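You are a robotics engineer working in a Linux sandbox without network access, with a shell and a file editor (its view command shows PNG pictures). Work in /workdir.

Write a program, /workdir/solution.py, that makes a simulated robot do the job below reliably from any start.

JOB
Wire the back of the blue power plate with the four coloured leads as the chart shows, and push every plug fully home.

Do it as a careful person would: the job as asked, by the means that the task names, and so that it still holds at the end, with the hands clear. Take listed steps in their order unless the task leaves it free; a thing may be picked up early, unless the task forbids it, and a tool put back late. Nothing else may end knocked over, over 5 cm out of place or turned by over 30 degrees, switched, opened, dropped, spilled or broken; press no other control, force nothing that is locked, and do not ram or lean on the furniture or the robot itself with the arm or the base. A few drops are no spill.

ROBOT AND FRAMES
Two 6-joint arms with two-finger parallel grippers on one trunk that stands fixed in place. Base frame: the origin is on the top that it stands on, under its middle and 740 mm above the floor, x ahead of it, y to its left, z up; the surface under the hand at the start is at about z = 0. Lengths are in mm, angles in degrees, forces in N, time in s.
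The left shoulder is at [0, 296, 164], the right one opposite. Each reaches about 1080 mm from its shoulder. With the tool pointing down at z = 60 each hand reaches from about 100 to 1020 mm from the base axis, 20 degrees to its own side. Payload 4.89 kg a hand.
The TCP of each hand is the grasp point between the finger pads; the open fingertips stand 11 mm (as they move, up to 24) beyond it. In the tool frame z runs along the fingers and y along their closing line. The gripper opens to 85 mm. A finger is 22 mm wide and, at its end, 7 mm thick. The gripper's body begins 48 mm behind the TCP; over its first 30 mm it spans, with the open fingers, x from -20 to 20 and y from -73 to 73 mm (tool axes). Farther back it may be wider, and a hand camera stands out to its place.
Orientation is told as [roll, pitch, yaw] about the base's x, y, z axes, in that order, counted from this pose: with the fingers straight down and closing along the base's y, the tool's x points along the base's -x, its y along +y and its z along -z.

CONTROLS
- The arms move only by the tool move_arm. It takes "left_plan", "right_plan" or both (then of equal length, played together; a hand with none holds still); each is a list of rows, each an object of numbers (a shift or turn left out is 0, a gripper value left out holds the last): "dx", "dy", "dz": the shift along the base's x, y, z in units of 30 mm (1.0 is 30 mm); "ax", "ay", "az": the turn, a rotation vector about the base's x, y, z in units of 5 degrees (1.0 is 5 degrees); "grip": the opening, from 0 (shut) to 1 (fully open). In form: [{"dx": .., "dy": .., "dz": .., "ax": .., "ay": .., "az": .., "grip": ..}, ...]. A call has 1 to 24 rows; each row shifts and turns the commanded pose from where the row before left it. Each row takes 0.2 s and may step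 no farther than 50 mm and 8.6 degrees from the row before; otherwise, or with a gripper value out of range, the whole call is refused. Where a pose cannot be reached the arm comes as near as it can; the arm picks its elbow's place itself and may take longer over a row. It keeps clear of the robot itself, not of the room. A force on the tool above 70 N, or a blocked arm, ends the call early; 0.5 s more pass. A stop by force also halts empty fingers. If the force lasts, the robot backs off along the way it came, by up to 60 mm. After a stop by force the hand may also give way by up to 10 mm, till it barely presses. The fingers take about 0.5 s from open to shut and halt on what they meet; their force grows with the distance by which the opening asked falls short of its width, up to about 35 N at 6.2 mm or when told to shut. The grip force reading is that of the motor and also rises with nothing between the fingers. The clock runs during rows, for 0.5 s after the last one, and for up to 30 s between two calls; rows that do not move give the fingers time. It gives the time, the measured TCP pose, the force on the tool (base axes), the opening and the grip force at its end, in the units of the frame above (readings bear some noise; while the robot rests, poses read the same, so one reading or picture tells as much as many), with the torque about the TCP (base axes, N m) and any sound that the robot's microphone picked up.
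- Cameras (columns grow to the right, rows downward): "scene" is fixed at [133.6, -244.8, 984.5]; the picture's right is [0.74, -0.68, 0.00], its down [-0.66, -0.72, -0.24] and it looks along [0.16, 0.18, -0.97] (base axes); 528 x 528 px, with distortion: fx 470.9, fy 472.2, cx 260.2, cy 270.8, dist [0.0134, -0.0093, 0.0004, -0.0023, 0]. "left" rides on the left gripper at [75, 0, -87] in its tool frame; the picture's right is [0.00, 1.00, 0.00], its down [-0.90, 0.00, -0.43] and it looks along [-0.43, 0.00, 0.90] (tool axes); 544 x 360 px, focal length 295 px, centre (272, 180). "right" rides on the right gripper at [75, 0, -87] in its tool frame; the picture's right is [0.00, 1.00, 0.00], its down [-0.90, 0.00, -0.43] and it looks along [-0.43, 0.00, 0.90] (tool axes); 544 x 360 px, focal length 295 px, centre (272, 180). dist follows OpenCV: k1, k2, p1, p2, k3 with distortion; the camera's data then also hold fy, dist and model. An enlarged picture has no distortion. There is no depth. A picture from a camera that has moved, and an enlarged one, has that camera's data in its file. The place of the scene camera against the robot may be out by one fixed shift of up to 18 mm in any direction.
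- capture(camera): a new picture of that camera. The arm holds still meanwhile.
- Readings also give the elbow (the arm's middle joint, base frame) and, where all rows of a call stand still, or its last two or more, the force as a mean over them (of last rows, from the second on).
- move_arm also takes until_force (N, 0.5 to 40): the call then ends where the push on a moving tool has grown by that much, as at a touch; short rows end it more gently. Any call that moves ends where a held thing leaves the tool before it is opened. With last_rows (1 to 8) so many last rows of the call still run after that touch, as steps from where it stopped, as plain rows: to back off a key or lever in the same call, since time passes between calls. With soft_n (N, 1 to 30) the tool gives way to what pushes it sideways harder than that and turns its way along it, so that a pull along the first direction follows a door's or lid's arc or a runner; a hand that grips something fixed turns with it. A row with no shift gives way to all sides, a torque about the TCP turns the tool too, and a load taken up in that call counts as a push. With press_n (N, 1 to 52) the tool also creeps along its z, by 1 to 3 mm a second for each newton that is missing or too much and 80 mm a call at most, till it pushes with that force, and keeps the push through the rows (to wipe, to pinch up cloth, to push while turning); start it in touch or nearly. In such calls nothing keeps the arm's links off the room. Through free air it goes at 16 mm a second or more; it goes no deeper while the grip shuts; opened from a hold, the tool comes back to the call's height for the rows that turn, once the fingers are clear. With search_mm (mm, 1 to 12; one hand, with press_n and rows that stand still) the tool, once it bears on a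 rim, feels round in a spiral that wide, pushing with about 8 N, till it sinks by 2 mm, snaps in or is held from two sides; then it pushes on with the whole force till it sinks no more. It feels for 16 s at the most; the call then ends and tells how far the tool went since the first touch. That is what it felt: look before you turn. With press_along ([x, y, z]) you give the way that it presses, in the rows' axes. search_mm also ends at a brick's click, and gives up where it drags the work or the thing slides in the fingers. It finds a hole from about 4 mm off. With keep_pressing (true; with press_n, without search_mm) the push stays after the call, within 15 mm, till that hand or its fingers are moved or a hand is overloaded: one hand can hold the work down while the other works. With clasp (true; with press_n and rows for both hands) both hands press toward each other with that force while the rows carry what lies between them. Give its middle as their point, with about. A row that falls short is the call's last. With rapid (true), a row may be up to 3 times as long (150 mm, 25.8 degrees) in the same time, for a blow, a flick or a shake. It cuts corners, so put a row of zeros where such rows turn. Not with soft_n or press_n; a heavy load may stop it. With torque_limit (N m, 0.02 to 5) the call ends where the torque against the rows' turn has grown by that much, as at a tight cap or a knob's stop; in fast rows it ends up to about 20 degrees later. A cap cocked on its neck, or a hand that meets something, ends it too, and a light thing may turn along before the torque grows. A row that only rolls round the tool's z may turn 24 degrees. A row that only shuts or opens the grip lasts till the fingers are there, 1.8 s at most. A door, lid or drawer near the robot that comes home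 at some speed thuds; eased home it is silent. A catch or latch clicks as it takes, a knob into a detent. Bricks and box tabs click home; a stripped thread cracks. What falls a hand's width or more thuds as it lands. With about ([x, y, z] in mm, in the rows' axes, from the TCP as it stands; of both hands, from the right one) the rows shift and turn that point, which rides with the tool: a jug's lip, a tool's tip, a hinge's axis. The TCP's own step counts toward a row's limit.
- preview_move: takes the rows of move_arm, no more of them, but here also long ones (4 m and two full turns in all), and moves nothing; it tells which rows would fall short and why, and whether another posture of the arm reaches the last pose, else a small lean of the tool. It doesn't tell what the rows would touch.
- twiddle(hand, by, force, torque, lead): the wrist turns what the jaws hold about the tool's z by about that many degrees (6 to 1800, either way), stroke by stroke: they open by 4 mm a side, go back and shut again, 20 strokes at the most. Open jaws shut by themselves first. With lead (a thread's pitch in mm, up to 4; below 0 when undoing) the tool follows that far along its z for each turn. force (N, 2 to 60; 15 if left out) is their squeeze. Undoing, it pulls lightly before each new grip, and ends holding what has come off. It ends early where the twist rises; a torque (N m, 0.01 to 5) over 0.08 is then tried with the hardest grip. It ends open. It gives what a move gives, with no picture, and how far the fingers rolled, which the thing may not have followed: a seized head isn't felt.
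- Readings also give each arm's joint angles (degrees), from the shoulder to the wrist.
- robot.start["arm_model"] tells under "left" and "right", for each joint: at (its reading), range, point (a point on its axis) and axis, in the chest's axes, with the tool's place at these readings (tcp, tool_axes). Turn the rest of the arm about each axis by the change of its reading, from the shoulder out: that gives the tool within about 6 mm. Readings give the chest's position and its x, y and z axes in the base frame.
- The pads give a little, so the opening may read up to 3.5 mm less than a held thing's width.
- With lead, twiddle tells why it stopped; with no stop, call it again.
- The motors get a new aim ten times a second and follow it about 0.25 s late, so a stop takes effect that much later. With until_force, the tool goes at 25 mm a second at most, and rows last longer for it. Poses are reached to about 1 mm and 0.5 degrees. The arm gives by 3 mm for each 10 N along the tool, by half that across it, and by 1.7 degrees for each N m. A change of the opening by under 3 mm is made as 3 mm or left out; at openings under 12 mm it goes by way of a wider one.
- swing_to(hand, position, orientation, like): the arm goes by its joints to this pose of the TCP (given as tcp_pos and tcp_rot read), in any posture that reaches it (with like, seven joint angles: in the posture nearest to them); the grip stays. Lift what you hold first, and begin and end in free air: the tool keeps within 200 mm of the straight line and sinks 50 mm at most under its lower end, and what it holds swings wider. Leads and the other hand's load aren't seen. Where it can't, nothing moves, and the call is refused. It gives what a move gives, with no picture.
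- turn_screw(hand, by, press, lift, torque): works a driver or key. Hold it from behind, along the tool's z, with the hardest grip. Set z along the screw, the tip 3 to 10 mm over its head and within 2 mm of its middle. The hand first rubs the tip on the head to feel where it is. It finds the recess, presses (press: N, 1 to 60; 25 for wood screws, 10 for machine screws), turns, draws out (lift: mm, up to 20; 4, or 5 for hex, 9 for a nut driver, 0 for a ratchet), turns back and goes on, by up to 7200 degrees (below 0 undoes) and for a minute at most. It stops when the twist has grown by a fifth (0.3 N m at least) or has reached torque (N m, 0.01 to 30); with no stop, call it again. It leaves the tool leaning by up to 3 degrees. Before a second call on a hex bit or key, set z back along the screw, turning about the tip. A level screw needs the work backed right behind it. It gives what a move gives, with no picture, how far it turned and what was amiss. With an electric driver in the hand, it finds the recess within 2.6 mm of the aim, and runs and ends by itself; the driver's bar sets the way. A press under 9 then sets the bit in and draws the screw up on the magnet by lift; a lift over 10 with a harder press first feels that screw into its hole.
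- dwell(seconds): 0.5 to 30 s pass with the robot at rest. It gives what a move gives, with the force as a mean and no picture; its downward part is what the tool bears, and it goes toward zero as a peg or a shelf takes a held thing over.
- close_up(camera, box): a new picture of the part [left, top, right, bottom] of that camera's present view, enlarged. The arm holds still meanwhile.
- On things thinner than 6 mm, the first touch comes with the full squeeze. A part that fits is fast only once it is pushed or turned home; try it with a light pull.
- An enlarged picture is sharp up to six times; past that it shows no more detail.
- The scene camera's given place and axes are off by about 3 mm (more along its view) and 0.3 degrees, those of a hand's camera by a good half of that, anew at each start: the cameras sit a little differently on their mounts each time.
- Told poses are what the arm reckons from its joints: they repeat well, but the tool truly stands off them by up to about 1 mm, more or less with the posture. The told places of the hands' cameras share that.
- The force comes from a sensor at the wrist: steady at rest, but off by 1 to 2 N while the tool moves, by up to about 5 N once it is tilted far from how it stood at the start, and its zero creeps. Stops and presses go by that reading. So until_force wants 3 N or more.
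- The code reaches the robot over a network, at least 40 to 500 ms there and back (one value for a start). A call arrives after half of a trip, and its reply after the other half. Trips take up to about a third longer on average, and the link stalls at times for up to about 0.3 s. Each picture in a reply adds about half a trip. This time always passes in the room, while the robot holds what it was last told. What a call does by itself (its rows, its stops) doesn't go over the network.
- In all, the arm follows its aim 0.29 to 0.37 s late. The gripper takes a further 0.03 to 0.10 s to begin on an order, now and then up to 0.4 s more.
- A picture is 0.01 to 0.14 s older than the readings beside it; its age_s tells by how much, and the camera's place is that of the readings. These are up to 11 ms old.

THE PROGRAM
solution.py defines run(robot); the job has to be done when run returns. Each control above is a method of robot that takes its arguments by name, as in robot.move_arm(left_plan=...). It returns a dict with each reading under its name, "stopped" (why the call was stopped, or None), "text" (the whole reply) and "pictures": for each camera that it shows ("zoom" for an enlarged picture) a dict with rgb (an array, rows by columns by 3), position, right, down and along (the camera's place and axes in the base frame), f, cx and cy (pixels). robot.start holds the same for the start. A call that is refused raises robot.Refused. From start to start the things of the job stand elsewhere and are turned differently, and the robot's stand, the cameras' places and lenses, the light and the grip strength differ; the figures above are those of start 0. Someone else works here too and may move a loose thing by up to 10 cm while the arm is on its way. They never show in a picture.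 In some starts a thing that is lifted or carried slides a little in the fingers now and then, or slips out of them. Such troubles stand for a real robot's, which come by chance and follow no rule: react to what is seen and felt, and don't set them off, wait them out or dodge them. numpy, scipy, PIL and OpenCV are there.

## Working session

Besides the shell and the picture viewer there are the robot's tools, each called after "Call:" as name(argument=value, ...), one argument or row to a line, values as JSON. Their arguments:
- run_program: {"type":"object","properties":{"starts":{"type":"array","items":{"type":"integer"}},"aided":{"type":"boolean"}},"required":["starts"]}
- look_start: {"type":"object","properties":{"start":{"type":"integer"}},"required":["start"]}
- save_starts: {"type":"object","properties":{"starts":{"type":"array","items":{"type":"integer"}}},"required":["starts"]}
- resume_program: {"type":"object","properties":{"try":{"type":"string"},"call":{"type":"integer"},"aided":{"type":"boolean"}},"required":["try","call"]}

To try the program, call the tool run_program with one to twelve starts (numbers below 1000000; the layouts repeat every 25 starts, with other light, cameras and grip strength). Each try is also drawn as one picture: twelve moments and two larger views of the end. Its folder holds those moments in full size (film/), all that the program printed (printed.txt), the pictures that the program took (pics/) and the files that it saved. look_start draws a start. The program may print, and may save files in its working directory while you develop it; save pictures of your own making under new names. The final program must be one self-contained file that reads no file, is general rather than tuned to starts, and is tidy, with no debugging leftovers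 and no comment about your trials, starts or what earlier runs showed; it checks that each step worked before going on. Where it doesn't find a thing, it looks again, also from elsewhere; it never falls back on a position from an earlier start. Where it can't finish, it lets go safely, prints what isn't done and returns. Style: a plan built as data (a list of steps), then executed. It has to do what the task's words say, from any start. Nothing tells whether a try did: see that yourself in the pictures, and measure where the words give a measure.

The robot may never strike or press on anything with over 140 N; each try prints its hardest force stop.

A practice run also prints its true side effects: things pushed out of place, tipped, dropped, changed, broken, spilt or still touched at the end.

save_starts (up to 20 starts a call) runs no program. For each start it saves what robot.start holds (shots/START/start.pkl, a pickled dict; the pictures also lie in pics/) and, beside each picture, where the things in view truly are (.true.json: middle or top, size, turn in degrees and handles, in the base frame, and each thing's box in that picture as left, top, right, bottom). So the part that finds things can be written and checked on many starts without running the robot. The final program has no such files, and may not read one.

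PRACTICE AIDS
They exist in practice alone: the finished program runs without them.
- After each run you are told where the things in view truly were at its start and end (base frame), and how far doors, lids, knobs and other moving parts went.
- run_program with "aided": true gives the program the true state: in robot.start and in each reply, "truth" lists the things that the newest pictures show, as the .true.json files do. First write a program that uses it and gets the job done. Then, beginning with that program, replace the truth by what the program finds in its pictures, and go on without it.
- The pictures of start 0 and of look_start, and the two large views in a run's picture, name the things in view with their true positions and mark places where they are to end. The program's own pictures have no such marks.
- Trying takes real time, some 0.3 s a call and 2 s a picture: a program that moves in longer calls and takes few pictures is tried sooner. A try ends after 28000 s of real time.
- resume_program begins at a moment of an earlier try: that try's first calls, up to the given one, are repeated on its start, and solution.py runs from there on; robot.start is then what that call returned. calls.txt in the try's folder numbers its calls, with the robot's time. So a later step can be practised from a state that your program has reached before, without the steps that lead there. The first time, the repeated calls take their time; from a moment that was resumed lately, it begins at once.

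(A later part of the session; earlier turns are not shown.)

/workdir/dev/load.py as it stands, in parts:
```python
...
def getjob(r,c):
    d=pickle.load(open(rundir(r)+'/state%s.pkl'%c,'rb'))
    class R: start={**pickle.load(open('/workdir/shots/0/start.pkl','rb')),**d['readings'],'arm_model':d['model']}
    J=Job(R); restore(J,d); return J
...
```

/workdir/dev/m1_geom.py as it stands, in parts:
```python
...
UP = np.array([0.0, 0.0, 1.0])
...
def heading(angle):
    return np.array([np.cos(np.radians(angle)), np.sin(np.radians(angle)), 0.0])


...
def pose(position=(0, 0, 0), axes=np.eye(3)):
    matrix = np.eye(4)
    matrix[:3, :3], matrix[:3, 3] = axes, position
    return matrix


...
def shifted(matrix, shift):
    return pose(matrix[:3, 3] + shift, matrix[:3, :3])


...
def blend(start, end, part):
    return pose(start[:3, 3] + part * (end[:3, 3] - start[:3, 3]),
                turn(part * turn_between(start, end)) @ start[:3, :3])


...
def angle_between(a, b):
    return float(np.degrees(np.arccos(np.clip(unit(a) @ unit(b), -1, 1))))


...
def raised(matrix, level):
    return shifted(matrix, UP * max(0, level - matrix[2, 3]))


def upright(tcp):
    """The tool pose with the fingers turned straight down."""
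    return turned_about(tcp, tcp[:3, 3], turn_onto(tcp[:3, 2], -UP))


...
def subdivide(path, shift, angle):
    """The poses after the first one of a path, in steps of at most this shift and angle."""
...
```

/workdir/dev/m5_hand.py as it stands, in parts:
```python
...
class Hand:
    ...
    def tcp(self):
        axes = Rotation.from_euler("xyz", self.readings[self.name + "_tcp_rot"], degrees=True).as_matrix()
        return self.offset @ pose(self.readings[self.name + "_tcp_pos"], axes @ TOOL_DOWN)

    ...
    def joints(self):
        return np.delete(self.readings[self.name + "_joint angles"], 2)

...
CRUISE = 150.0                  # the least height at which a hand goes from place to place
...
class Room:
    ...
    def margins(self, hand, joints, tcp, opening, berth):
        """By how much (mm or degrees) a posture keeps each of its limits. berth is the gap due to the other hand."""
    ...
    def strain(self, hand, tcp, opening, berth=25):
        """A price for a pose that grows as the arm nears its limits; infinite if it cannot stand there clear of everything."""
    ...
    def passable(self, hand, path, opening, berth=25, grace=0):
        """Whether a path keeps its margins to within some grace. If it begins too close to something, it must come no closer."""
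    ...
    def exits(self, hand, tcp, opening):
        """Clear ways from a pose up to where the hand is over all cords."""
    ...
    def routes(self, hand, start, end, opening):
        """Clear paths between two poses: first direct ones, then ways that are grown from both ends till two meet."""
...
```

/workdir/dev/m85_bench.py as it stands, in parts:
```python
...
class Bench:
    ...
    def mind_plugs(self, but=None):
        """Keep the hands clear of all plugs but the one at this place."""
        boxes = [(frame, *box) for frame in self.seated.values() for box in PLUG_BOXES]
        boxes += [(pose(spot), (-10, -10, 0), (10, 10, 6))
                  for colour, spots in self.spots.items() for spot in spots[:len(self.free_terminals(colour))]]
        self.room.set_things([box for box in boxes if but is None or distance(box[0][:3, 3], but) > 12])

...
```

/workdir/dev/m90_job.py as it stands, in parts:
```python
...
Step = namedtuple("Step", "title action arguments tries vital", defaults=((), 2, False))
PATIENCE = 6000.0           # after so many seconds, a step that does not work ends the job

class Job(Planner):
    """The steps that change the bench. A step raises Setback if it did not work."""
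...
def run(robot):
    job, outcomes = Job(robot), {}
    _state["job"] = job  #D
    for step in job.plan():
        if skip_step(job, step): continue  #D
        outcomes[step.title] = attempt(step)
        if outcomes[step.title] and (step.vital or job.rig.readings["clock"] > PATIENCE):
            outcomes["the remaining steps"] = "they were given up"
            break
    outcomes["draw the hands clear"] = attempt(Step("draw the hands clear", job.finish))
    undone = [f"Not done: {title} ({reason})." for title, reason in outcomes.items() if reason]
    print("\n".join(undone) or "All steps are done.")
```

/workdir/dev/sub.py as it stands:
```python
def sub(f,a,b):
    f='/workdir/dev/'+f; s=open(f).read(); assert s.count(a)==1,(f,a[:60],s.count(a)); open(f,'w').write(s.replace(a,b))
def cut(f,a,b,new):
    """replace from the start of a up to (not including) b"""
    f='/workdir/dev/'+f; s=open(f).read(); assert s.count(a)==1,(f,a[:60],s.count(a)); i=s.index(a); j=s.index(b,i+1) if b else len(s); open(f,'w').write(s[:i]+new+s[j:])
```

```bash
cd /workdir/dev; grep -n "def \|^class " m81_plan.py m87_choose.py m85_bench.py m5_hand.py; sed -n '/def plan_laying/,/def plan_tug/p;/def plan_tug/,/^    def /p' m87_choose.py
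```

```text
m81_plan.py:31:def list_grips():
m81_plan.py:44:def slant_of(grip):
m81_plan.py:48:def fitting_grips(held):
m81_plan.py:50:    def tightness(tool):
m81_plan.py:65:def pinch_poses(room, stretch):
m81_plan.py:82:def cord_stretch(price, line, others, barred=NO_POINTS):
m81_plan.py:87:def list_pinches(room, hands, stretches, cost, plug=None):
m81_plan.py:92:    def surcharge(hand, tcp, opening, stretch):
m81_plan.py:113:def leaning(hand, point, lean, yaw):
m81_plan.py:118:def held_by_pin(held):
m81_plan.py:122:def once_pinched(held):
m81_plan.py:130:def seat_frame(plate, terminal, angle):
m81_plan.py:135:def crowding(terminal, angle, taken):
m81_plan.py:142:def list_seats(plate, terminal, taken):
m81_plan.py:148:def cord_side(terminal):
m81_plan.py:153:def spin_of(frame):
m81_plan.py:158:def spin_in_hand(tcp, frame):
m81_plan.py:162:def easy_spin(frame, anchor):
m81_plan.py:170:def turning_price(seat, yaw, spin):
m81_plan.py:176:def meeting_turns(start, taker):
m81_plan.py:184:def carry_path(room, hand, start, end, width, detours=((),)):
m87_choose.py:8:class Planner(Bench):
m87_choose.py:11:    def __init__(self, robot):
m87_choose.py:17:    def next_terminals(self, colour):
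m87_choose.py:29:    def leash(self, colour, tcp, plug):
m87_choose.py:37:    def spin_at_rest(self, colour, frame):
m87_choose.py:41:    def stretches_by(self, plug, length, whole=False):
m87_choose.py:51:    def stretches_near(self, colour, place):
m87_choose.py:62:    def pinch_cost(self, colour):
m87_choose.py:66:        def cost(tcp, opening):
m87_choose.py:73:    def pinches_of(self, colour, stretches, plug=None, to_pass_on=False):
m87_choose.py:77:    def seats_for(self, hand, grip, colour):
m87_choose.py:81:        def surcharge(_, seat):
m87_choose.py:91:    def takers(self, colour, limits=(0, 0.2, 0.8)):
m87_choose.py:99:    def meeting_spots(self, colour, origin):
m87_choose.py:116:    def plan_meeting(self, giver, start, held, colour, spin):
m87_choose.py:125:        def surcharge(grip, goal, seats):
m87_choose.py:144:    def lifts(self, colour, place):
m87_choose.py:155:    def free_spots(self, colour, cost):
m87_choose.py:166:        def access(spot):
m87_choose.py:173:    def paying_out(self, hand, start, end, colour, way):
m87_choose.py:177:        def cost(spots):
m87_choose.py:192:    def plan_delivery(self, taker, start, grip, colour, spin):
m87_choose.py:209:    def plan_laying(self, hand, start, colour, leash):
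m87_choose.py:214:        def cost(spots):
m87_choose.py:220:        def ends_at(spot):
m87_choose.py:234:    def plan_tug(self, hand, colour, snag, way):
m87_choose.py:246:    def lead_in_way(self, colour):
m87_choose.py:254:    def faces_free(self, plug):
m87_choose.py:259:    def choose_grip(self, plugs):
m87_choose.py:265:            def surcharge(hand, tcp, opening, _):
m87_choose.py:278:    def choose_pinch(self, plugs):
m87_choose.py:299:    def handy_places(self, colour):
m85_bench.py:13:def lead_length(colour):
m85_bench.py:17:class Bench:
m85_bench.py:20:    def __init__(self, robot):
m85_bench.py:30:    def free_terminals(self, colour):
m85_bench.py:33:    def anchor(self, colour):
m85_bench.py:37:    def locate_plate(self):
m85_bench.py:50:    def calibrate_hand(self, hand):
m85_bench.py:53:        def cost(ray, yaw):
m85_bench.py:69:    def overview(self):
m85_bench.py:70:        def cost(ray, yaw):
m85_bench.py:79:    def map_bench(self):
m85_bench.py:86:    def mind_plugs(self, but=None):
m85_bench.py:93:    def doubt(self, colour, spot):
m85_bench.py:100:    def survey(self):
m85_bench.py:114:    def note_cords(self, views, point, radius):
m85_bench.py:121:    def cords_of(self, colours, clear_of=()):
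m85_bench.py:129:    def other_cords(self, colour):
m85_bench.py:132:    def look_for_plug(self, colour, spot, width):
m85_bench.py:143:    def examine(self, colour, spot):
m85_bench.py:155:    def loose_plugs(self, colour):
m85_bench.py:172:    def seat_of(self, plug, terminal):
m85_bench.py:176:    def inspect_plate(self):
m85_bench.py:189:    def move_plate(self, plate):
m85_bench.py:199:    def forget_bare(self, views):
m85_bench.py:205:    def looks_home(self, colour, terminal):
m5_hand.py:9:class Setback(Exception):
m5_hand.py:13:def finger_reach(opening):
m5_hand.py:18:def finger_boxes(opening):
m5_hand.py:30:def hand_boxes(opening):
m5_hand.py:39:def hand_skin(opening):
m5_hand.py:44:def hand_field(opening):
m5_hand.py:54:def gap_to_hand(tcp, opening, points):
m5_hand.py:60:def depths_in_hand(tcp, opening, points):
m5_hand.py:68:def cord_price(tcp, opening, cords):
m5_hand.py:74:class Hand:
m5_hand.py:77:    def __init__(self, robot, name, readings):
m5_hand.py:91:    def tcp(self):
m5_hand.py:96:    def joints(self):
m5_hand.py:100:    def opening(self):
m5_hand.py:104:    def holding(self):
m5_hand.py:108:    def load(self):
m5_hand.py:112:    def rows(self, poses):
m5_hand.py:117:    def send(self, rows, **options):
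m5_hand.py:129:    def follow(self, path, pace=1.0, opening=None, **options):
m5_hand.py:146:    def creep(self, target, force):
m5_hand.py:155:    def press(self, force, **options):
m5_hand.py:161:    def can_reach(self, path):
m5_hand.py:171:    def grip(self, opening):
m5_hand.py:175:    def picture(self, point=None, width=None):
m5_hand.py:204:def arm_spheres(arm, joints):
m5_hand.py:209:    def tube(start, end, radius, count):
m5_hand.py:224:def stance(hand, tcp, opening):
m5_hand.py:228:def sphere_gap(these, those):
m5_hand.py:232:class Room:
m5_hand.py:237:    def __init__(self, hands):
m5_hand.py:245:    def set_rest(self, hand, swing):
m5_hand.py:251:    def standing(self, hand, tcp, opening):
m5_hand.py:259:    def height(self, points, heights=None):
m5_hand.py:264:    def add_box(self, frame, low, high):
m5_hand.py:270:    def set_bench(self, heights, boxes):
m5_hand.py:276:    def without_patch(self, point):
m5_hand.py:282:    def set_things(self, boxes):
m5_hand.py:288:    def margins(self, hand, joints, tcp, opening, berth):
m5_hand.py:305:    def strain(self, hand, tcp, opening, berth=25):
m5_hand.py:314:    def passable(self, hand, path, opening, berth=25, grace=0):
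m5_hand.py:331:    def body(self, hand, joints):
m5_hand.py:336:    def in_sight(self, hand, joints, eye, point):
m5_hand.py:341:    def exits(self, hand, tcp, opening):
m5_hand.py:350:    def swing(self, hand, start, end, opening):
m5_hand.py:355:    def routes(self, hand, start, end, opening):
m5_hand.py:375:def joint_path(arm, start, end):
m5_hand.py:384:def without_repeats(path):
    def plan_laying(self, hand, start, colour, leash):
        """A path on which a hand at this pose lays what it holds of a lead where it can be taken well; or None."""
        anchor, yaw = self.anchor(colour), hand.arm.yaw(start)
        centre = (self.plate if anchor is None else anchor)[:3, 3]

        def cost(spots):
            spans = np.linalg.norm(spots - centre, axis=1)
            prices = np.abs(spans - min(leash, 180)) / 60 + np.linalg.norm(spots - start[:3, 3], axis=1) / 250
            astray = ramp(apply(inverse(self.plate), spots)[:, 1] * cord_side(WIRING[colour][0]), 60, -60)
            return np.where(spans < leash, prices + (0 if anchor is None else 4) * astray, np.inf)

        def ends_at(spot):
            wanted = yaw + wrap(bearing(spot - centre) - bearing(start[:3, 3] - centre))
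            ends = [pose(spot + (finger_reach(0) + 10) * UP, turn(swing * UP) @ upright(start)[:3, :3]) for swing in range(0, 360, 45)]
            ends = [end for end in ends if self.room.strain(hand, end, RELEASE_OPENING) < np.inf]
            return sorted(ends, key=lambda end: abs(hand.arm.yaw(end) - wanted))[:2]

        for end in itertools.islice(itertools.chain.from_iterable(map(ends_at, self.free_spots(colour, cost))), 60):
            inward = np.copysign(1, (centre - end[:3, 3]) @ self.plate[:3, 0]) * self.plate[:3, 0]
            path = (self.paying_out(hand, start, end, colour, inward) if anchor is None
                    else carry_path(self.room, hand, start, end, PLUG_WIDTH))
            if path is not None:
                return path
        return None

    def plan_tug(self, hand, colour, snag, way):
    def plan_tug(self, hand, colour, snag, way):
        """The lowest pose to which a hand can pull a lead this way from a snag, with its tail clear of the clutter; or None."""
        for rise, extra, swing in itertools.product(range(30, 81, 10), (90, 45, 0), (0, 30, -30, 60, -60)):
            run, height = (lead_length(colour) + extra) * heading(rise)[:2]
            goal = pose(snag + run * way + height * UP, turn(swing * UP) @ upright(hand.aim)[:3, :3])
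            below = goal[:3, 3] + lattice(range(-30, 31, 15), range(-30, 31, 15), [0]).reshape(-1, 3)
            x, y, _ = apply(inverse(self.chart), below).T
            bare = (self.room.height(below) < 20) | ((np.abs(x) < CHART_HALF_WIDTH + 25) & (y > -30))
            if bare.all() and self.room.passable(hand, [hand.aim, raised(hand.aim, 120), goal], PLUG_WIDTH):
                return goal
        return None

    def lead_in_way(self, colour):
```

```bash
cd /workdir/dev; sed -n '74,400p' m5_hand.py
```

```text
class Hand:
    """One arm with its gripper and camera. All hands share one dict of the latest readings."""

    def __init__(self, robot, name, readings):
        self.robot, self.name, self.readings = robot, name, readings
        self.arm = Arm(readings["arm_model"][name], np.array(readings["chest position"]))
        self.offset = np.eye(4)         # takes the poses that this arm tells into the frame that both share
        self.trim = np.eye(4)           # how the camera truly sits on its mount
        self.cast = np.zeros(2)
        self.partner = None
        self.pops = 0                   # how often a plug was heard to come out while this hand moved
        self.levels = []                # how proud the plugs stood under this hand's pushes
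        self.aim = self.tcp
        self.lens = readings["pictures"][name]
        self.mount = inverse(self.tcp) @ camera_of(self.lens)

    @property
    def tcp(self):
        axes = Rotation.from_euler("xyz", self.readings[self.name + "_tcp_rot"], degrees=True).as_matrix()
        return self.offset @ pose(self.readings[self.name + "_tcp_pos"], axes @ TOOL_DOWN)

    @property
    def joints(self):
        return np.delete(self.readings[self.name + "_joint angles"], 2)

    @property
    def opening(self):
        return self.readings[self.name + "_opening"]

    @property
    def holding(self):
        return self.opening > 0.5

    @property
    def load(self):
        """The downward pull on the tool."""
        return -self.readings[self.name + "_ft_force"][2]

    def rows(self, poses):
        return [dict(zip(("dx", "dy", "dz", "ax", "ay", "az"),
                         map(float, np.concatenate([(end[:3, 3] - start[:3, 3]) / 30, turn_between(start, end) / 5]))))
                for start, end in zip([self.aim] + poses, poses)]

    def send(self, rows, **options):
        try:
            reply = self.robot.move_arm(**{self.name + "_plan": rows}, **options)
        except self.robot.Refused as refusal:
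            raise Setback(f"a move was refused: {refusal}") from refusal
        self.readings.update(reply)
        self.pops += "pop" in reply["text"]
        if "thud" in reply["text"]:
            print(f"Something was heard to fall while the {self.name} hand moved.")
        trace_move(self, rows, options, reply)  #D
        return reply

    def follow(self, path, pace=1.0, opening=None, **options):
        """Move through the poses of a path. Returns whether the hand got to its end."""
        steps = subdivide([self.aim] + path, 47 * pace, 8.2 * pace) + [path[-1]]
        if pace > 1:
            options["rapid"] = True
        for first in range(0, len(steps), 24):
            poses = steps[first:first + 24]
            rows = self.rows(poses)
            if opening is not None:
                rows[0]["grip"] = opening / OPEN
            stopped = self.send(rows, **options)["stopped"]
            if stopped or distance(self.tcp[:3, 3], poses[-1][:3, 3]) > 6 * max(pace, 1):
                self.aim = self.tcp
                return False
            self.aim = poses[-1]
        return True

    def creep(self, target, force):
        """Move gently and exactly to a pose close by, unless the push on the tool grows by this force."""
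        for _ in range(2):
            if not self.follow([target @ inverse(self.tcp) @ self.aim], 0.2, until_force=force):
                return False
            if distance(apply(self.tcp, 30 * UP), apply(target, 30 * UP)) < 0.6:
                break
        return True

    def press(self, force, **options):
        """Push straight down. Returns the robot's account of what it felt."""
        reply = self.send([{"dz": 0}] * 5, press_n=force, press_along=[0, 0, -1], **options)
        self.aim = self.tcp
        return reply["text"]

    def can_reach(self, path):
        """Ask the robot itself whether the arm can go along a path."""
        picks = np.unique(np.linspace(len(path) - 1, 0, 24).round().astype(int))
        try:
            reply = self.robot.preview_move(**{self.name + "_plan": self.rows([path[k] for k in picks])})
        except self.robot.Refused:
            return False
        if "every row is in reach" not in reply["text"]: note("PREVIEW", reply["text"])  #D
        return "every row is in reach" in reply["text"]

    def grip(self, opening):
        self.send([{"grip": opening / OPEN}])
        return self.opening

    def picture(self, point=None, width=None):
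        """A view from the hand's camera, enlarged to so many mm around a point if one is given."""
        if point is None:
            shot = self.robot.capture(camera=self.name)["pictures"][self.name]
        else:
            whole = View(self.lens["rgb"], self.tcp @ self.mount @ self.trim, self.lens["f"], (self.lens["cx"], self.lens["cy"]))
            size = np.array(whole.hidden.shape[::-1], float)
            half = size / 2 * np.clip(width * whole.scale(point) / size[1], 1 / 6, 1)
            middle = np.clip(whole.project(point), half, size - half)
            box = [float(edge) for edge in (*(middle - half), *(middle + half))]
            shot = self.robot.close_up(camera=self.name, box=box)["pictures"]["zoom"]
        camera = self.offset @ camera_of(shot) @ self.trim
        view = View(shot["rgb"], camera, shot["f"], (shot["cx"] - 0.5, shot["cy"] - 0.5), self.cast)
        for (low, high), side in itertools.product(finger_boxes(self.opening), (-1, 1)):
            view.paint(view.hidden, apply(self.tcp, box_corners(low - 0.7, high + 0.7) * [1, side, 1]))
        trace_view(self, view, shot)  #D
        return view


# ---------------------------------------------------------------- keeping clear

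TALL, LOW = 275.0, 85.0         # heights allowed for standing sheets and for other things on the bench
CRUISE = 150.0                  # the least height at which a hand goes from place to place
SIDE_LIMIT = 670.0              # the arms stay to the right of this y
REST_JOINTS = {"left": (-22, 8, 70, 78, 90, -22), "right": (-80, 8, 70, 78, 90, -50)}
TRUNK = np.array([(0, 0, 20, 52), (0, 0, 60, 52), (35, 0, 100, 38), (-60, 0, 100, 45)]
                 + [(14 - 0.21 * z, 0, z, 30) for z in range(120, 1000, 40)], float)


def arm_spheres(arm, joints):
    """Spheres (x, y, z, radius) around an arm: its shoulder, its long links, its wrist and its hand."""
    tcp, (base, shoulder, elbow, forearm, wrist, knuckle, centre) = arm.links(joints)
    inward, link = unit(shoulder - base), unit(centre - knuckle)

    def tube(start, end, radius, count):
        return np.column_stack([start + np.outer(np.arange(count) / (count - 1), end - start), np.full(count, radius)])

    hand = np.array([(0, 0, 5, 25), (0, 35, -55, 38), (0, -35, -55, 38), (-10, 0, -105, 48), (79, 0, -100, 30)], float)
    hand[:, :3] = apply(tcp, hand[:, :3])
    return (np.vstack([tube(base - 130 * UP, base + 10 * UP, 68, 4), tube(base + 50 * inward, shoulder + 10 * inward, 64, 3)]),
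            np.vstack([tube(shoulder, elbow, 52, 10)[2:], tube(elbow + 10 * inward, forearm, 62, 4), tube(forearm, wrist, 42, 10)[:-2]]),
            np.vstack([tube(forearm, wrist, 42, 10)[-2:], tube(wrist - 15 * inward, knuckle, 43, 5),
                       tube(knuckle - 15 * link, centre, 43, 4), tube(centre - 15 * tcp[:3, 2], centre + 100 * tcp[:3, 2], 43, 4)]),
            hand)


Stance = namedtuple("Stance", "tcp opening shoulder links wrist palm")


def stance(hand, tcp, opening):
    return Stance(tcp, opening, *arm_spheres(hand.arm, hand.arm.joints(tcp)))


def sphere_gap(these, those):
    return (cdist(these[:, :3], those[:, :3]) - these[:, 3:] - those[:, 3]).min()


class Room:
    """The heights of the things on the bench, and the ways around them for the hand at work."""

    CELL, CORNER = 2.0, np.array([-400.0, -1300.0])

    def __init__(self, hands):
        self.cells = lattice(self.CORNER[0] + self.CELL * np.arange(750), self.CORNER[1] + self.CELL * np.arange(1100), [0])[:, :, 0]
        self.ground = np.where(self.cells[..., 0] > 380, TALL, LOW)
        self.bench = self.ground
        self.rests, self.stances = {}, {}
        for hand in hands:
            self.set_rest(hand, REST_JOINTS[hand.name][0])

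    def set_rest(self, hand, swing):
        """Have a hand rest with its arm swung this far round."""
        self.rests[hand] = hand.arm.links((swing, *REST_JOINTS[hand.name][1:]))[0]
        self.stances[hand] = stance(hand, self.rests[hand], OPEN)

    @contextlib.contextmanager
    def standing(self, hand, tcp, opening):
        """Reckon with a hand at this pose, not at rest, while its partner moves."""
        before, self.stances[hand] = self.stances[hand], stance(hand, tcp, opening)
        try:
            yield
        finally:
            self.stances[hand] = before

    def height(self, points, heights=None):
        index = np.rint((np.asarray(points)[..., :2] - self.CORNER) / self.CELL).astype(int)
        index = np.clip(index, 0, np.array(self.ground.shape) - 1)
        return (self.ground if heights is None else heights)[index[..., 0], index[..., 1]]

    def add_box(self, frame, low, high):
        corners = apply(frame, box_corners(low, high))
        outline = cv2.convexHull(np.rint(8 * (corners[:, 1::-1] - self.CORNER[::-1]) / self.CELL).astype(np.int32))
        inside = cv2.fillConvexPoly(np.zeros(self.ground.shape, np.uint8), outline, 1, shift=3) > 0
        self.ground[inside] = np.maximum(self.ground[inside], corners[:, 2].max())

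    def set_bench(self, heights, boxes):
        """Set what stays where it is: a map of heights, and boxes on top of it."""
        self.bench = heights
        self.set_things(boxes)
        self.bench = self.ground

    def without_patch(self, point):
        """The map of what stays, less the small patch of it, if any, that covers this point."""
        patches = cv2.connectedComponents((self.bench > 0).astype(np.uint8))[1]
        patch = patches == self.height(point, patches)
        return np.where(patch, 0, self.bench) if patch.sum() * self.CELL ** 2 < 7000 else self.bench

    def set_things(self, boxes):
        """Replace the loose things on the bench by these boxes."""
        self.ground = self.bench.copy()
        for box in boxes:
            self.add_box(*box)

    def margins(self, hand, joints, tcp, opening, berth):
        """By how much (mm or degrees) a posture keeps each of its limits. berth is the gap due to the other hand."""
        skin, limits, other = apply(tcp, hand_skin(round(opening))), hand.arm.limits, self.stances[hand.partner]
        yield min((joints - limits[:, 0]).min() - 6, (limits[:, 1] - joints).min() - 6,
                  joints[2] - 22, 155 - joints[2], 68 - abs(joints[4] - 90))
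        yield max(-9.0, (skin[:, 2] - self.height(skin)).min())
        shoulder, links, wrist, palm = arm_spheres(hand.arm, joints)
        moving, whole = np.vstack([links, wrist]), np.vstack([links, wrist, palm])
        shell = (moving[:, None, :3] + (moving[:, None, 3:] + 20) * BALL).reshape(-1, 3)
        yield (shell[:, 2] - self.height(shell)).min()
        yield SIDE_LIMIT - max(shell[:, 1].max(), palm[:, 1].max() + 40)
        yield min(sphere_gap(palm, np.vstack([shoulder, links])), sphere_gap(wrist, np.vstack([shoulder, links[:8]]))) - 10
        yield min(sphere_gap(palm, other.wrist), sphere_gap(wrist, np.vstack([other.wrist, other.palm]))) - 40
        yield gap_to_hand(other.tcp, other.opening, skin) - berth if sphere_gap(palm, other.palm) < 80 else 0
        yield min(sphere_gap(whole, TRUNK) - 25, sphere_gap(whole, np.vstack([other.shoulder, other.links])) - 60,
                  sphere_gap(links, np.vstack([other.wrist, other.palm])) - 60)

    def strain(self, hand, tcp, opening, berth=25):
        """A price for a pose that grows as the arm nears its limits; infinite if it cannot stand there clear of everything."""
        joints = hand.arm.joints(tcp)
        for margin in [-1] if joints is None else self.margins(hand, joints, tcp, opening, berth):
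            if margin < 0:
                return np.inf
        return 2 * (ramp(joints[2], 138, 155) + ramp(joints[2], 45, 22) + ramp(abs(joints[4] - 90), 48, 68)
                    + ramp(abs(joints[5]), 145, 170) + ramp(abs(joints[3] - 90), 70, 130) + ramp(margin, 70, 0))

    def passable(self, hand, path, opening, berth=25, grace=0):
        """Whether a path keeps its margins to within some grace. If it begins too close to something, it must come no closer."""
        last = hand.arm.joints(path[0])
        if last is None:
            return False
        least = [0 if margin >= 0 else margin - 0.5 for margin in self.margins(hand, last, path[0], opening, berth)]
        for step in subdivide(path, 22, 7):
            joints = hand.arm.joints(step)
            if joints is None or np.abs(joints - last).max() > 40:
                return False
            for k, margin in enumerate(self.margins(hand, joints, step, opening, berth)):
                if margin < least[k] - grace:
                    return False
                least[k] = min(0, max(least[k], margin - 0.5))
            last = joints
        return True

    def body(self, hand, joints):
        """Spheres around the trunk and the arms, as far as they can block the view of a hand's camera."""
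        other = self.stances[hand.partner]
        return np.vstack([TRUNK, other.shoulder, other.links, other.wrist, *arm_spheres(hand.arm, joints)[:3]])

    def in_sight(self, hand, joints, eye, point):
        spheres = self.body(hand, joints)
        line = point + np.outer(np.linspace(0.15, 1, 30), eye - point)
        return bool(np.all(gap_to_segment(spheres[:, :3], eye, point) > spheres[:, 3] + 18) and np.all(line[:, 2] > self.height(line)))

    def exits(self, hand, tcp, opening):
        """Clear ways from a pose up to where the hand is over all cords."""
        for back, part, level in itertools.product((0, 70), (0, 1, 0.5), (CRUISE, 260, 380, 125)):
            out = tcp @ pose(-back * UP)
            high = raised(out, level)
            way = [tcp, out, raised(out, min(110, out[2, 3] + 50)), blend(high, upright(high), part)]
            if self.passable(hand, way, opening):
                yield way

    def swing(self, hand, start, end, opening):
        """The poses on a clear way over all cords with the joints turning evenly; empty if there is none."""
        path = joint_path(hand.arm, start, end)
        return path if path and min(tcp[2, 3] for tcp in path) > 120 and self.passable(hand, [start] + path, opening) else []

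    def routes(self, hand, start, end, opening):
        """Clear paths between two poses: first direct ones, then ways that are grown from both ends till two meet."""
        exits = [self.exits(hand, tcp, opening) for tcp in (start, end)]
        trees, dice = ([], []), np.random.default_rng(0)
        for side in (0, 1) * 200:
            way = next(exits[side], None)
            if way is None and trees[side]:
                way = trees[side][dice.integers(len(trees[side]))]
                tcp = hand.arm.links(hand.arm.joints(way[-1]) + dice.normal(0, (18, 10, 10, 20, 20, 30)))[0]
                leg = self.swing(hand, way[-1], shifted(tcp, 90 * UP), opening)
                way = way + leg if leg else None
            if way is not None:
                trees[side].append(way)
                for other in sorted(trees[1 - side], key=lambda other: distance(*map(hand.arm.joints, (way[-1], other[-1]))))[:2]:
                    leg = self.swing(hand, way[-1], other[-1], opening)
                    if leg:
                        yield without_repeats((way + leg + other[::-1])[::-1 if side else 1])
                        break


def joint_path(arm, start, end):
    """Poses from one pose to another with the joints turning evenly; empty if one is out of reach."""
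    first, last = arm.joints(start), arm.joints(end)
    if first is None or last is None:
        return []
    count = 1 + int(np.abs(last - first).max() / 14)
    return [arm.links(first + (last - first) * (k + 1) / count)[0] for k in range(count)]


def without_repeats(path):
    return [end for start, end in zip(path, path[1:]) if not np.allclose(start, end, atol=1e-3)] or path[-1:]
```

```bash
cd /workdir/dev; cat > q8.py <<'E'
exec(open('load.py').read())
J=getjob('041_start352',740); J.mind_plugs()
L,R=J.hands; room=J.room
print(L.aim,L.tcp,L.joints,L.arm.joints(L.aim),L.arm.limits, R.aim[:3,3], room.stances[R].tcp[:3,3])
for o in (85,44,20,0):
  for dz in (0,30,60,100,150,200,300):
    t=shifted(L.aim,dz*UP); j=L.arm.joints(t)
    print(o,dz,None if j is None else (j.round(),np.round(room.margins(L,j,t,o,25),1),room.strain(L,t,o)))
t0=time.time(); print(len(list(room.exits(L,L.aim,85))),time.time()-t0)
E
python3 q8.py
```

```text
[[  -0.19    0.98   -0.    502.84]
 [   0.98    0.19   -0.   -353.88]
 [   0.     -0.     -1.     89.81]
 [   0.      0.      0.      1.  ]] [[  -0.18    0.98   -0.    503.3 ]
 [   0.98    0.18    0.   -353.4 ]
 [   0.      0.     -1.     89.3 ]
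 [   0.      0.      0.      1.  ]] [ 51.5  66.4  24.1  90.4  90.1 -28. ] [ 51.59  66.44  23.86  90.3   90.   -27.48] [[-170.  170.]
 [ -95.  112.]
 [   2.  164.]
 [ -66.  273.]
 [-170.  170.]
 [-175.  175.]] [ 165.32 -968.65  424.32] [ 165.08 -968.7   424.32]Traceback (most recent call last):
  File "/workdir/dev/q8.py", line 8, in <module>
    print(o,dz,None if j is None else (j.round(),np.round(room.margins(L,j,t,o,25),1),room.strain(L,t,o)))
                                                 ~~~~~~~~^^^^^^^^^^^^^^^^^^^^^^^^^^^^
    return _wrapfunc(a, 'round', decimals=decimals, out=out)
    return _wrapit(obj, method, *args, **kwds)
    result = getattr(arr, method)(*args, **kwds)
TypeError: unsupported operand type(s) for *: 'generator' and 'float'
```

```bash
cd /workdir/dev; sed -i 's/np.round(room.margins(L,j,t,o,25),1)/np.round(list(room.margins(L,j,t,o,25)),1)/' q8.py; python3 q8.py
```

```text
[[  -0.19    0.98   -0.    502.84]
 [   0.98    0.19   -0.   -353.88]
 [   0.     -0.     -1.     89.81]
 [   0.      0.      0.      1.  ]] [[  -0.18    0.98   -0.    503.3 ]
 [   0.98    0.18    0.   -353.4 ]
 [   0.      0.     -1.     89.3 ]
 [   0.      0.      0.      1.  ]] [ 51.5  66.4  24.1  90.4  90.1 -28. ] [ 51.59  66.44  23.86  90.3   90.   -27.48] [[-170.  170.]
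 [ -95.  112.]
 [   2.  164.]
 [ -66.  273.]
 [-170.  170.]
 [-175.  175.]] [ 165.32 -968.65  424.32] [ 165.08 -968.7   424.32]
85 0 (array([ 52.,  66.,  24.,  90.,  90., -27.]), array([  1.9,  78.6,  44.8, 328.9, 126.6, 553.8,   0. ,  99.3]), np.float64(1.8381857527887002))
85 30 (array([ 52.,  67.,  19.,  86.,  90., -27.]), array([ -3.3, 108.6,  65.2, 329.1, 121.6, 540.2,   0. ,  98.9]), inf)
85 60 (array([ 52.,  69.,  10.,  79.,  90., -27.]), array([-12.3, 138.6,  61.8, 330.2, 114.2, 527.7,   0. ,  97.2]), inf)
85 100 None
85 150 None
85 200 None
85 300 None
44 0 (array([ 52.,  66.,  24.,  90.,  90., -27.]), array([  1.9,  67.4,  44.8, 328.9, 126.6, 553.8,   0. ,  99.3]), np.float64(1.8381857527887002))
44 30 (array([ 52.,  67.,  19.,  86.,  90., -27.]), array([ -3.3,  97.4,  65.2, 329.1, 121.6, 540.2,   0. ,  98.9]), inf)
44 60 (array([ 52.,  69.,  10.,  79.,  90., -27.]), array([-12.3, 127.4,  61.8, 330.2, 114.2, 527.7,   0. ,  97.2]), inf)
44 100 None
44 150 None
44 200 None
44 300 None
20 0 (array([ 52.,  66.,  24.,  90.,  90., -27.]), array([  1.9,  65.2,  44.8, 328.9, 126.6, 553.8,   0. ,  99.3]), np.float64(1.8381857527887002))
20 30 (array([ 52.,  67.,  19.,  86.,  90., -27.]), array([ -3.3,  95.2,  65.2, 329.1, 121.6, 540.2,   0. ,  98.9]), inf)
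20 60 (array([ 52.,  69.,  10.,  79.,  90., -27.]), array([-12.3, 125.2,  61.8, 330.2, 114.2, 527.7,   0. ,  97.2]), inf)
20 100 None
20 150 None
20 200 None
20 300 None
0 0 (array([ 52.,  66.,  24.,  90.,  90., -27.]), array([  1.9,  65.3,  44.8, 328.9, 126.6, 553.8,   0. ,  99.3]), np.float64(1.8381857527887002))
0 30 (array([ 52.,  67.,  19.,  86.,  90., -27.]), array([ -3.3,  95.3,  65.2, 329.1, 121.6, 540.2,   0. ,  98.9]), inf)
0 60 (array([ 52.,  69.,  10.,  79.,  90., -27.]), array([-12.3, 125.3,  61.8, 330.2, 114.2, 527.7,   0. ,  97.2]), inf)
0 100 None
0 150 None
0 200 None
0 300 None
0 0.042783260345458984
```

```bash
cd /workdir/dev; grep -n "exits(" m*.py; python3 lg.py 041_start354 -q | cut -c1-700 | head -14; grep " mv l " ../runs/041_start352/log.txt | awk '{print}' | python3 -c "
import sys,re
import numpy as np
from scipy.spatial.transform import Rotation as R
rows=[]
for l in sys.stdin:
    m=re.search(r'c(\d+) .*?(\[[^\]]*\]) (\[[^\]]*\]) F (\[[^\]]*\]) .* o ([\d.]+)',l[l.index('c'):] if '{' not in l else l[:l.index('{')]+l[l.index('}')+1:])
    if m and float(m[5])>60:
        r=R.from_euler('xyz',eval(m[3]),degrees=True).as_matrix(); rows.append((round(np.degrees(np.arccos(r[2,2]))),round(float(np.linalg.norm(eval(m[4]))),1)))
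print(sorted(rows)[::3])
"; grep -n " c36[0-3] \| c52[3-9] \| c729 \| c72[0-8] .*mv l" ../runs/041_start352/log.txt | cut -c1-220
```

```text
m5_hand.py:341:    def exits(self, hand, tcp, opening):
m5_hand.py:357:        exits = [self.exits(hand, tcp, opening) for tcp in (start, end)]
m90_job.py:297:            if price == np.inf or next(self.room.exits(hand, shifted(tcp, 30 * UP), 0), None) is None:
041_start354 c52 YELLOW1: ex24:0.79(124,-105,6) ex27:0.87(155,-60,5) {R p7.9 [124 -105] PIN22 t15 o14 m2.9 [-100 55] s0} <c103 rce': 7 14.4  3 : changed> o0.0(dz6) !c106 the fingers did not close on the cord 
c106 YELLOW1: ex40:0.89(122,-100,7) ex43:0.89(156,-55,6) P(60,-215) {R p5.1 [122 -101] cord5 t3 o36 LAY} o29.2 P(60,-215) !c161 laid right [-40. -170. 40.] 29.2 
c163 YELLOW1: ex56:0.88(-37,-175,9)~ ex59:0.89(67,-210,5) {L p0.7 [68 -211] PIN22 t1 m2.6 [-100 55] s0} o4.0 P(-40,-155) s0 switchOUT-105 ins(0,-2,1)S !c249 HOOKED right 18.9 pr-0.2 
c442 BLACK2: ex118:0.81(86,-213,5) {L p1.4 [87 -214] PIN22 t0 m4.8 [0 -110] s0} o4.0 TW101 s0 inletN-90 ins(-0,-1,-0)S !c521 HOOKED right 18.9 pr-0.3  pr-0.3  pr-0.2 
c541 RED1: ex136:0.91(-80,118,5) ex139:0.87(-311,144,5) {R p3.5 [-80 119] PIN22 t3 m3.1 [-100 55] s0} o4.0(dz2) <c595 rce': 9 0.0  1 : the held thing left the tool> !c595 laid right [-91. 97. 40.] 0.0 !c597 the lead slipped out of the fingers 
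c597 RED1: ex152:0.86(-78,126,5) ex155:0.86(-305,143,4) {L p6.1 [-79 126] PIN-22 t3 m2.6 [-100 55] s0} <c650 rce': 7 22.4  3 : changed> o4.0(dz3) held159:0.81[-3,-1,-4,1,-5,5] P(-20,115) s0 switchIN75 ins(1,-2,0)S !c690 HOOKED right 18.9 pr-0.1 
c700 RED2: ex175:0.90(-48,117,6) {L p1.0 [-49 118] PIN22 t2 m4.3 [-50 110] s0} o4.0 bp179:0.86[0,3,0,2,0,-1] s0 inletL180 ih180:0.40[-1,0,-1,0,0,0] ins(0,-1,0)S pr-0.4(+1.1)  pr-0.3  pr-0.2(+0.9) !c801 SLID [16. -26.] 6.0 !c801 the plate has slid  pr-0.2(+1.2) !seen190:0.74,z-0.8 !c836 straightened 25.0 ins(-1,-2,2)S !c854 HOOKED left 18.9 pr0.1(+1.2) !c864 the plug stood proud  pr-0.1 
c869 GREEN1: ex206:0.81(-193,-73,6) ex209:0.82(-162,-148,5) {R p0.0 [-193 -73] PIN22 t2 m2.6 [-100 110] s0} <c922 rce': 7 22.4  3 : changed> o4.0 P(-120,130) s0 socketE105 ins(-1,-1,1)S !c956 HOOKED left 18.9 pr-0.1 
c966 GREEN2: ex227:0.88(-148,162,5) {L p4.1 [-149 163] PIN-23 t12 m6.1 [-100 110] s15} o4.0 held231:0.79 s0 inletE60 ins(0,-2,0)S !c1052 HOOKED right 18.9 pr-0.5  pr-0.1  pr-0.2 
c1072 LOOK THE PLATE OVER:  pr-0.2  pr-0.2  pr-0.2  pr-0.3  pr-0.3 !seen244:0.82,z-0.5  pr-0.4 
[(0, 0.4), (0, 1.2), (0, 1.3), (0, 1.6), (0, 2.0), (3, 1.9), (13, 1.8), (26, 3.3), (29, 7.5), (30, 3.4), (37, 4.5), (48, 10.9)]
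335: 728.7 c361 w1000    mv r 17  [165.6, -968.7, 423.8] [0.1, 0.1, -43.3] F [-0.1, 0.1, -0.6] [-0.07, 0.04, -0.02] o 85.1
336: 734.9 c362 w1013    mv l 24 {'until_force': 9} [296.9, -80.3, 444.0] [-25.0, -6.8, -62.6] F [1.5, -0.4, 0.7] [0.03, 0.15, -0.01] o 12.0 stopped in row 21 (left hand): the force on the tool changed by as much as was 
337: 741.4 c363 w1025    mv l 24 {'until_force': 20} [406.7, -20.7, 452.8] [-43.6, -10.1, 39.0] F [5.0, 4.1, 7.1] [0.04, 1.04, -0.65] o 12.0
486:1137.0 c523 w1516    mv l 2 {'until_force': 7} [134.2, -150.2, 42.0] [3.0, 51.5, 15.7] F [2.1, -0.5, -3.0] [-0.07, 0.56, 0.0] o 21.6
487:1138.4 c524 w1518    mv l 1  [134.2, -150.4, 43.1] [2.9, 51.5, 15.7] F [2.1, -0.8, -0.8] [-0.07, 0.55, 0.0] o 4.0
488:1138.4 c524 w1518 pinched [0.33 0.36 0.87] 4.0
489:1147.7 c525 w1535    mv l 24 {'until_force': 9} [229.6, -159.1, 154.3] [0.3, -29.7, -50.4] F [3.4, 2.0, 6.6] [0.11, 0.73, -0.27] o 4.0 stopped in row 24 (left hand): the force on the tool changed by as much as was as
490:1153.8 c526 w1546    mv l 24 {'until_force': 20} [143.4, -153.3, 126.1] [1.7, 45.0, 10.1] F [1.3, -1.2, -3.4] [0.05, 0.47, -0.02] o 4.0
491:1158.5 c527 w1554    mv l 8 {'until_force': 20} [134.5, -151.3, 44.5] [2.8, 51.4, 15.8] F [1.4, -0.5, -3.5] [-0.06, 0.56, 0.03] o 4.0
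492:1170.4 c528 w1579    mv l 19 {'until_force': 9} [172.6, -161.9, 40.5] [-0.2, 0.0, 14.1] F [0.1, 0.2, 1.9] [-0.04, 0.0, 0.04] o 4.0 stopped in row 19 (left hand): the force on the tool changed by as much as was asked;
493:1179.3 c529 w1598    mv l 24 {'until_force': 20} [135.3, -151.1, 126.7] [2.1, 48.0, 14.9] F [1.5, -1.0, -2.4] [-0.01, 0.42, 0.0] o 4.0
671:1533.2 c721 w2138    mv l 3  [388.3, 34.7, 457.3] [-0.2, -2.6, -29.8] F [0.3, -0.8, 1.7] [0.09, 0.04, 0.01] o 85.1
675:1540.8 c724 w2158    mv l 9  [423.2, 144.9, 385.3] [-15.3, -65.0, -69.1] F [6.6, 4.0, 8.1] [0.77, 0.44, -0.87] o 23.2
676:1543.1 c726 w2163    mv l 5  [427.9, 76.3, 354.9] [-15.5, -64.9, -69.0] F [6.5, 3.7, 8.0] [0.77, 0.44, -0.86] o 23.2
677:1545.3 c727 w2168    mv l 4 {'until_force': 6} [429.4, 54.4, 344.7] [-15.4, -64.9, -69.1] F [7.1, 3.3, 8.8] [0.91, 0.49, -0.92] o 23.2
678:1546.6 c728 w2170    mv l 2 {'until_force': 6} [429.9, 53.1, 344.8] [-15.4, -64.9, -69.1] F [6.5, 3.6, 8.0] [0.8, 0.44, -0.84] o 23.2
679:1548.1 c729 w2173    mv l 1  [429.9, 53.3, 344.7] [-16.4, -65.3, -68.2] F [6.0, 4.1, 8.7] [0.87, 0.43, -0.81] o 12.0
680:1548.1 c729 w2173 received -15 12.0
```

```bash
cd /workdir/dev; mkdir -p old/v41; cp m*_*.py old/v41/; cat > e.py <<'E'
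from sub import *
sub('m5_hand.py','''        """Move through the poses of a path. Returns whether the hand got to its end."""
        steps = subdivide([self.aim] + path, 47 * pace, 8.2 * pace) + [path[-1]]
        if pace > 1:
            options["rapid"] = True
        for first in range(0, len(steps), 24):
            poses = steps[first:first + 24]
''','''        """Move through the poses of a path. Returns whether the hand got to its end.

        The force reading drifts as the tool tilts, so a call that watches the force tilts it only a little.
        """
        steps = subdivide([self.aim] + path, 47 * pace, 8.2 * pace) + [path[-1]]
        most_tilt = 30 if "until_force" in options else 180
        if pace > 1:
            options["rapid"] = True
        while steps:
            count = next((k for k, step in enumerate(steps[:24]) if angle_between(self.aim[2, :3], step[2, :3]) > most_tilt), 24)
            poses, steps = steps[:count], steps[count:]
''')
sub('m5_hand.py','''        """Clear ways from a pose up to where the hand is over all cords."""
        for back, part, level in itertools.product((0, 70), (0, 1, 0.5), (CRUISE, 260, 380, 125)):
            out = tcp @ pose(-back * UP)
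            high = raised(out, level)
            way = [tcp, out, raised(out, min(110, out[2, 3] + 50)), blend(high, upright(high), part)]
            if self.passable(hand, way, opening):
                yield way
''','''        """Clear ways from a pose up to where the hand is over all cords."""
        for back, part, level in itertools.product((0, 70), (0, 1, 0.5), (CRUISE, 260, 380, 125)):
            out = tcp @ pose(-back * UP)
            high = raised(out, level)
            way = [tcp, out, raised(out, min(110, out[2, 3] + 50)), blend(high, upright(high), part)]
            if self.passable(hand, way, opening):
                yield way

    def escapes(self, hand, tcp, opening):
        """The exits from a pose or, where it has none, ways that begin with a step aside."""
        if next(self.exits(hand, tcp, opening), None):
            yield from self.exits(hand, tcp, opening)
            return
        for length, angle in itertools.product((40, 100), range(0, 360, 45)):
            aside = shifted(tcp, length * heading(angle))
            if self.passable(hand, [tcp, aside], opening):
                yield from ([tcp] + way for way in itertools.islice(self.exits(hand, aside, opening), 2))
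''')
sub('m5_hand.py','''        exits = [self.exits(hand, tcp, opening) for tcp in (start, end)]
''','''        exits = [self.escapes(hand, start, opening), self.exits(hand, end, opening)]
''')
sub('m90_job.py','PATIENCE = 6000.0 ','PATIENCE = 4000.0 ')
sub('m90_job.py','''    job, outcomes = Job(robot), {}
''','''    job, outcomes, failed_at = Job(robot), {}, []
''')
sub('m90_job.py','''        if outcomes[step.title] and (step.vital or job.rig.readings["clock"] > PATIENCE):
            outcomes["the remaining steps"] = "they were given up"
            break
''','''        if outcomes[step.title]:
            failed_at.append(job.rig.readings["clock"])
            stuck = failed_at.count(failed_at[-1]) > 2
            if step.vital or stuck or failed_at[-1] > PATIENCE:
                outcomes["the remaining steps"] = "they were given up"
                break
''')
E
python3 e.py; grep -n "def angle_between" -A4 m1_geom.py; grep -n "def subdivide" -A12 m1_geom.py; cat > q8.py <<'E'
exec(open('load.py').read())
J=getjob('041_start352',740); J.mind_plugs()
L,R=J.hands; room=J.room
t0=time.time()
for p in itertools.islice(room.routes(L,L.aim,room.rests[L],85),3):
    print(round(time.time()-t0,1),[t[:3,3].round().tolist() for t in p][:6])
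E
python3 q8.py
```

```text
96:def angle_between(a, b):
97-    return float(np.degrees(np.arccos(np.clip(unit(a) @ unit(b), -1, 1))))
98-
99-
100-def bearing(v):
142:def subdivide(path, shift, angle):
143-    """The poses after the first one of a path, in steps of at most this shift and angle."""
144-    steps = []
145-    for start, end in zip(path, path[1:]):
146-        count = 1 + int(max(distance(start[:3, 3], end[:3, 3]) / shift, np.linalg.norm(turn_between(start, end)) / angle))
147-        steps += [blend(start, end, (k + 1) / count) for k in range(count)]
148-    return steps
149-
150-
151-def by_price(options, surcharge=lambda *_: 0, usual=0.0):
152-    """Options (tuples, the price first) with their surcharges added, the cheapest first and none that is infinite.
153-
154-    A surcharge is only worked out when it is needed, and none is expected to be under the usual one.
0.7 [[503.0, -254.0, 90.0], [503.0, -254.0, 110.0], [503.0, -254.0, 260.0], [615.0, -105.0, 306.0], [680.0, 59.0, 345.0], [697.0, 222.0, 379.0]]
0.7 [[503.0, -254.0, 90.0], [503.0, -254.0, 110.0], [503.0, -254.0, 260.0], [615.0, -105.0, 306.0], [680.0, 59.0, 345.0], [697.0, 222.0, 379.0]]
0.8 [[503.0, -254.0, 90.0], [503.0, -254.0, 110.0], [503.0, -254.0, 260.0], [615.0, -105.0, 306.0], [680.0, 59.0, 345.0], [697.0, 222.0, 379.0]]
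```

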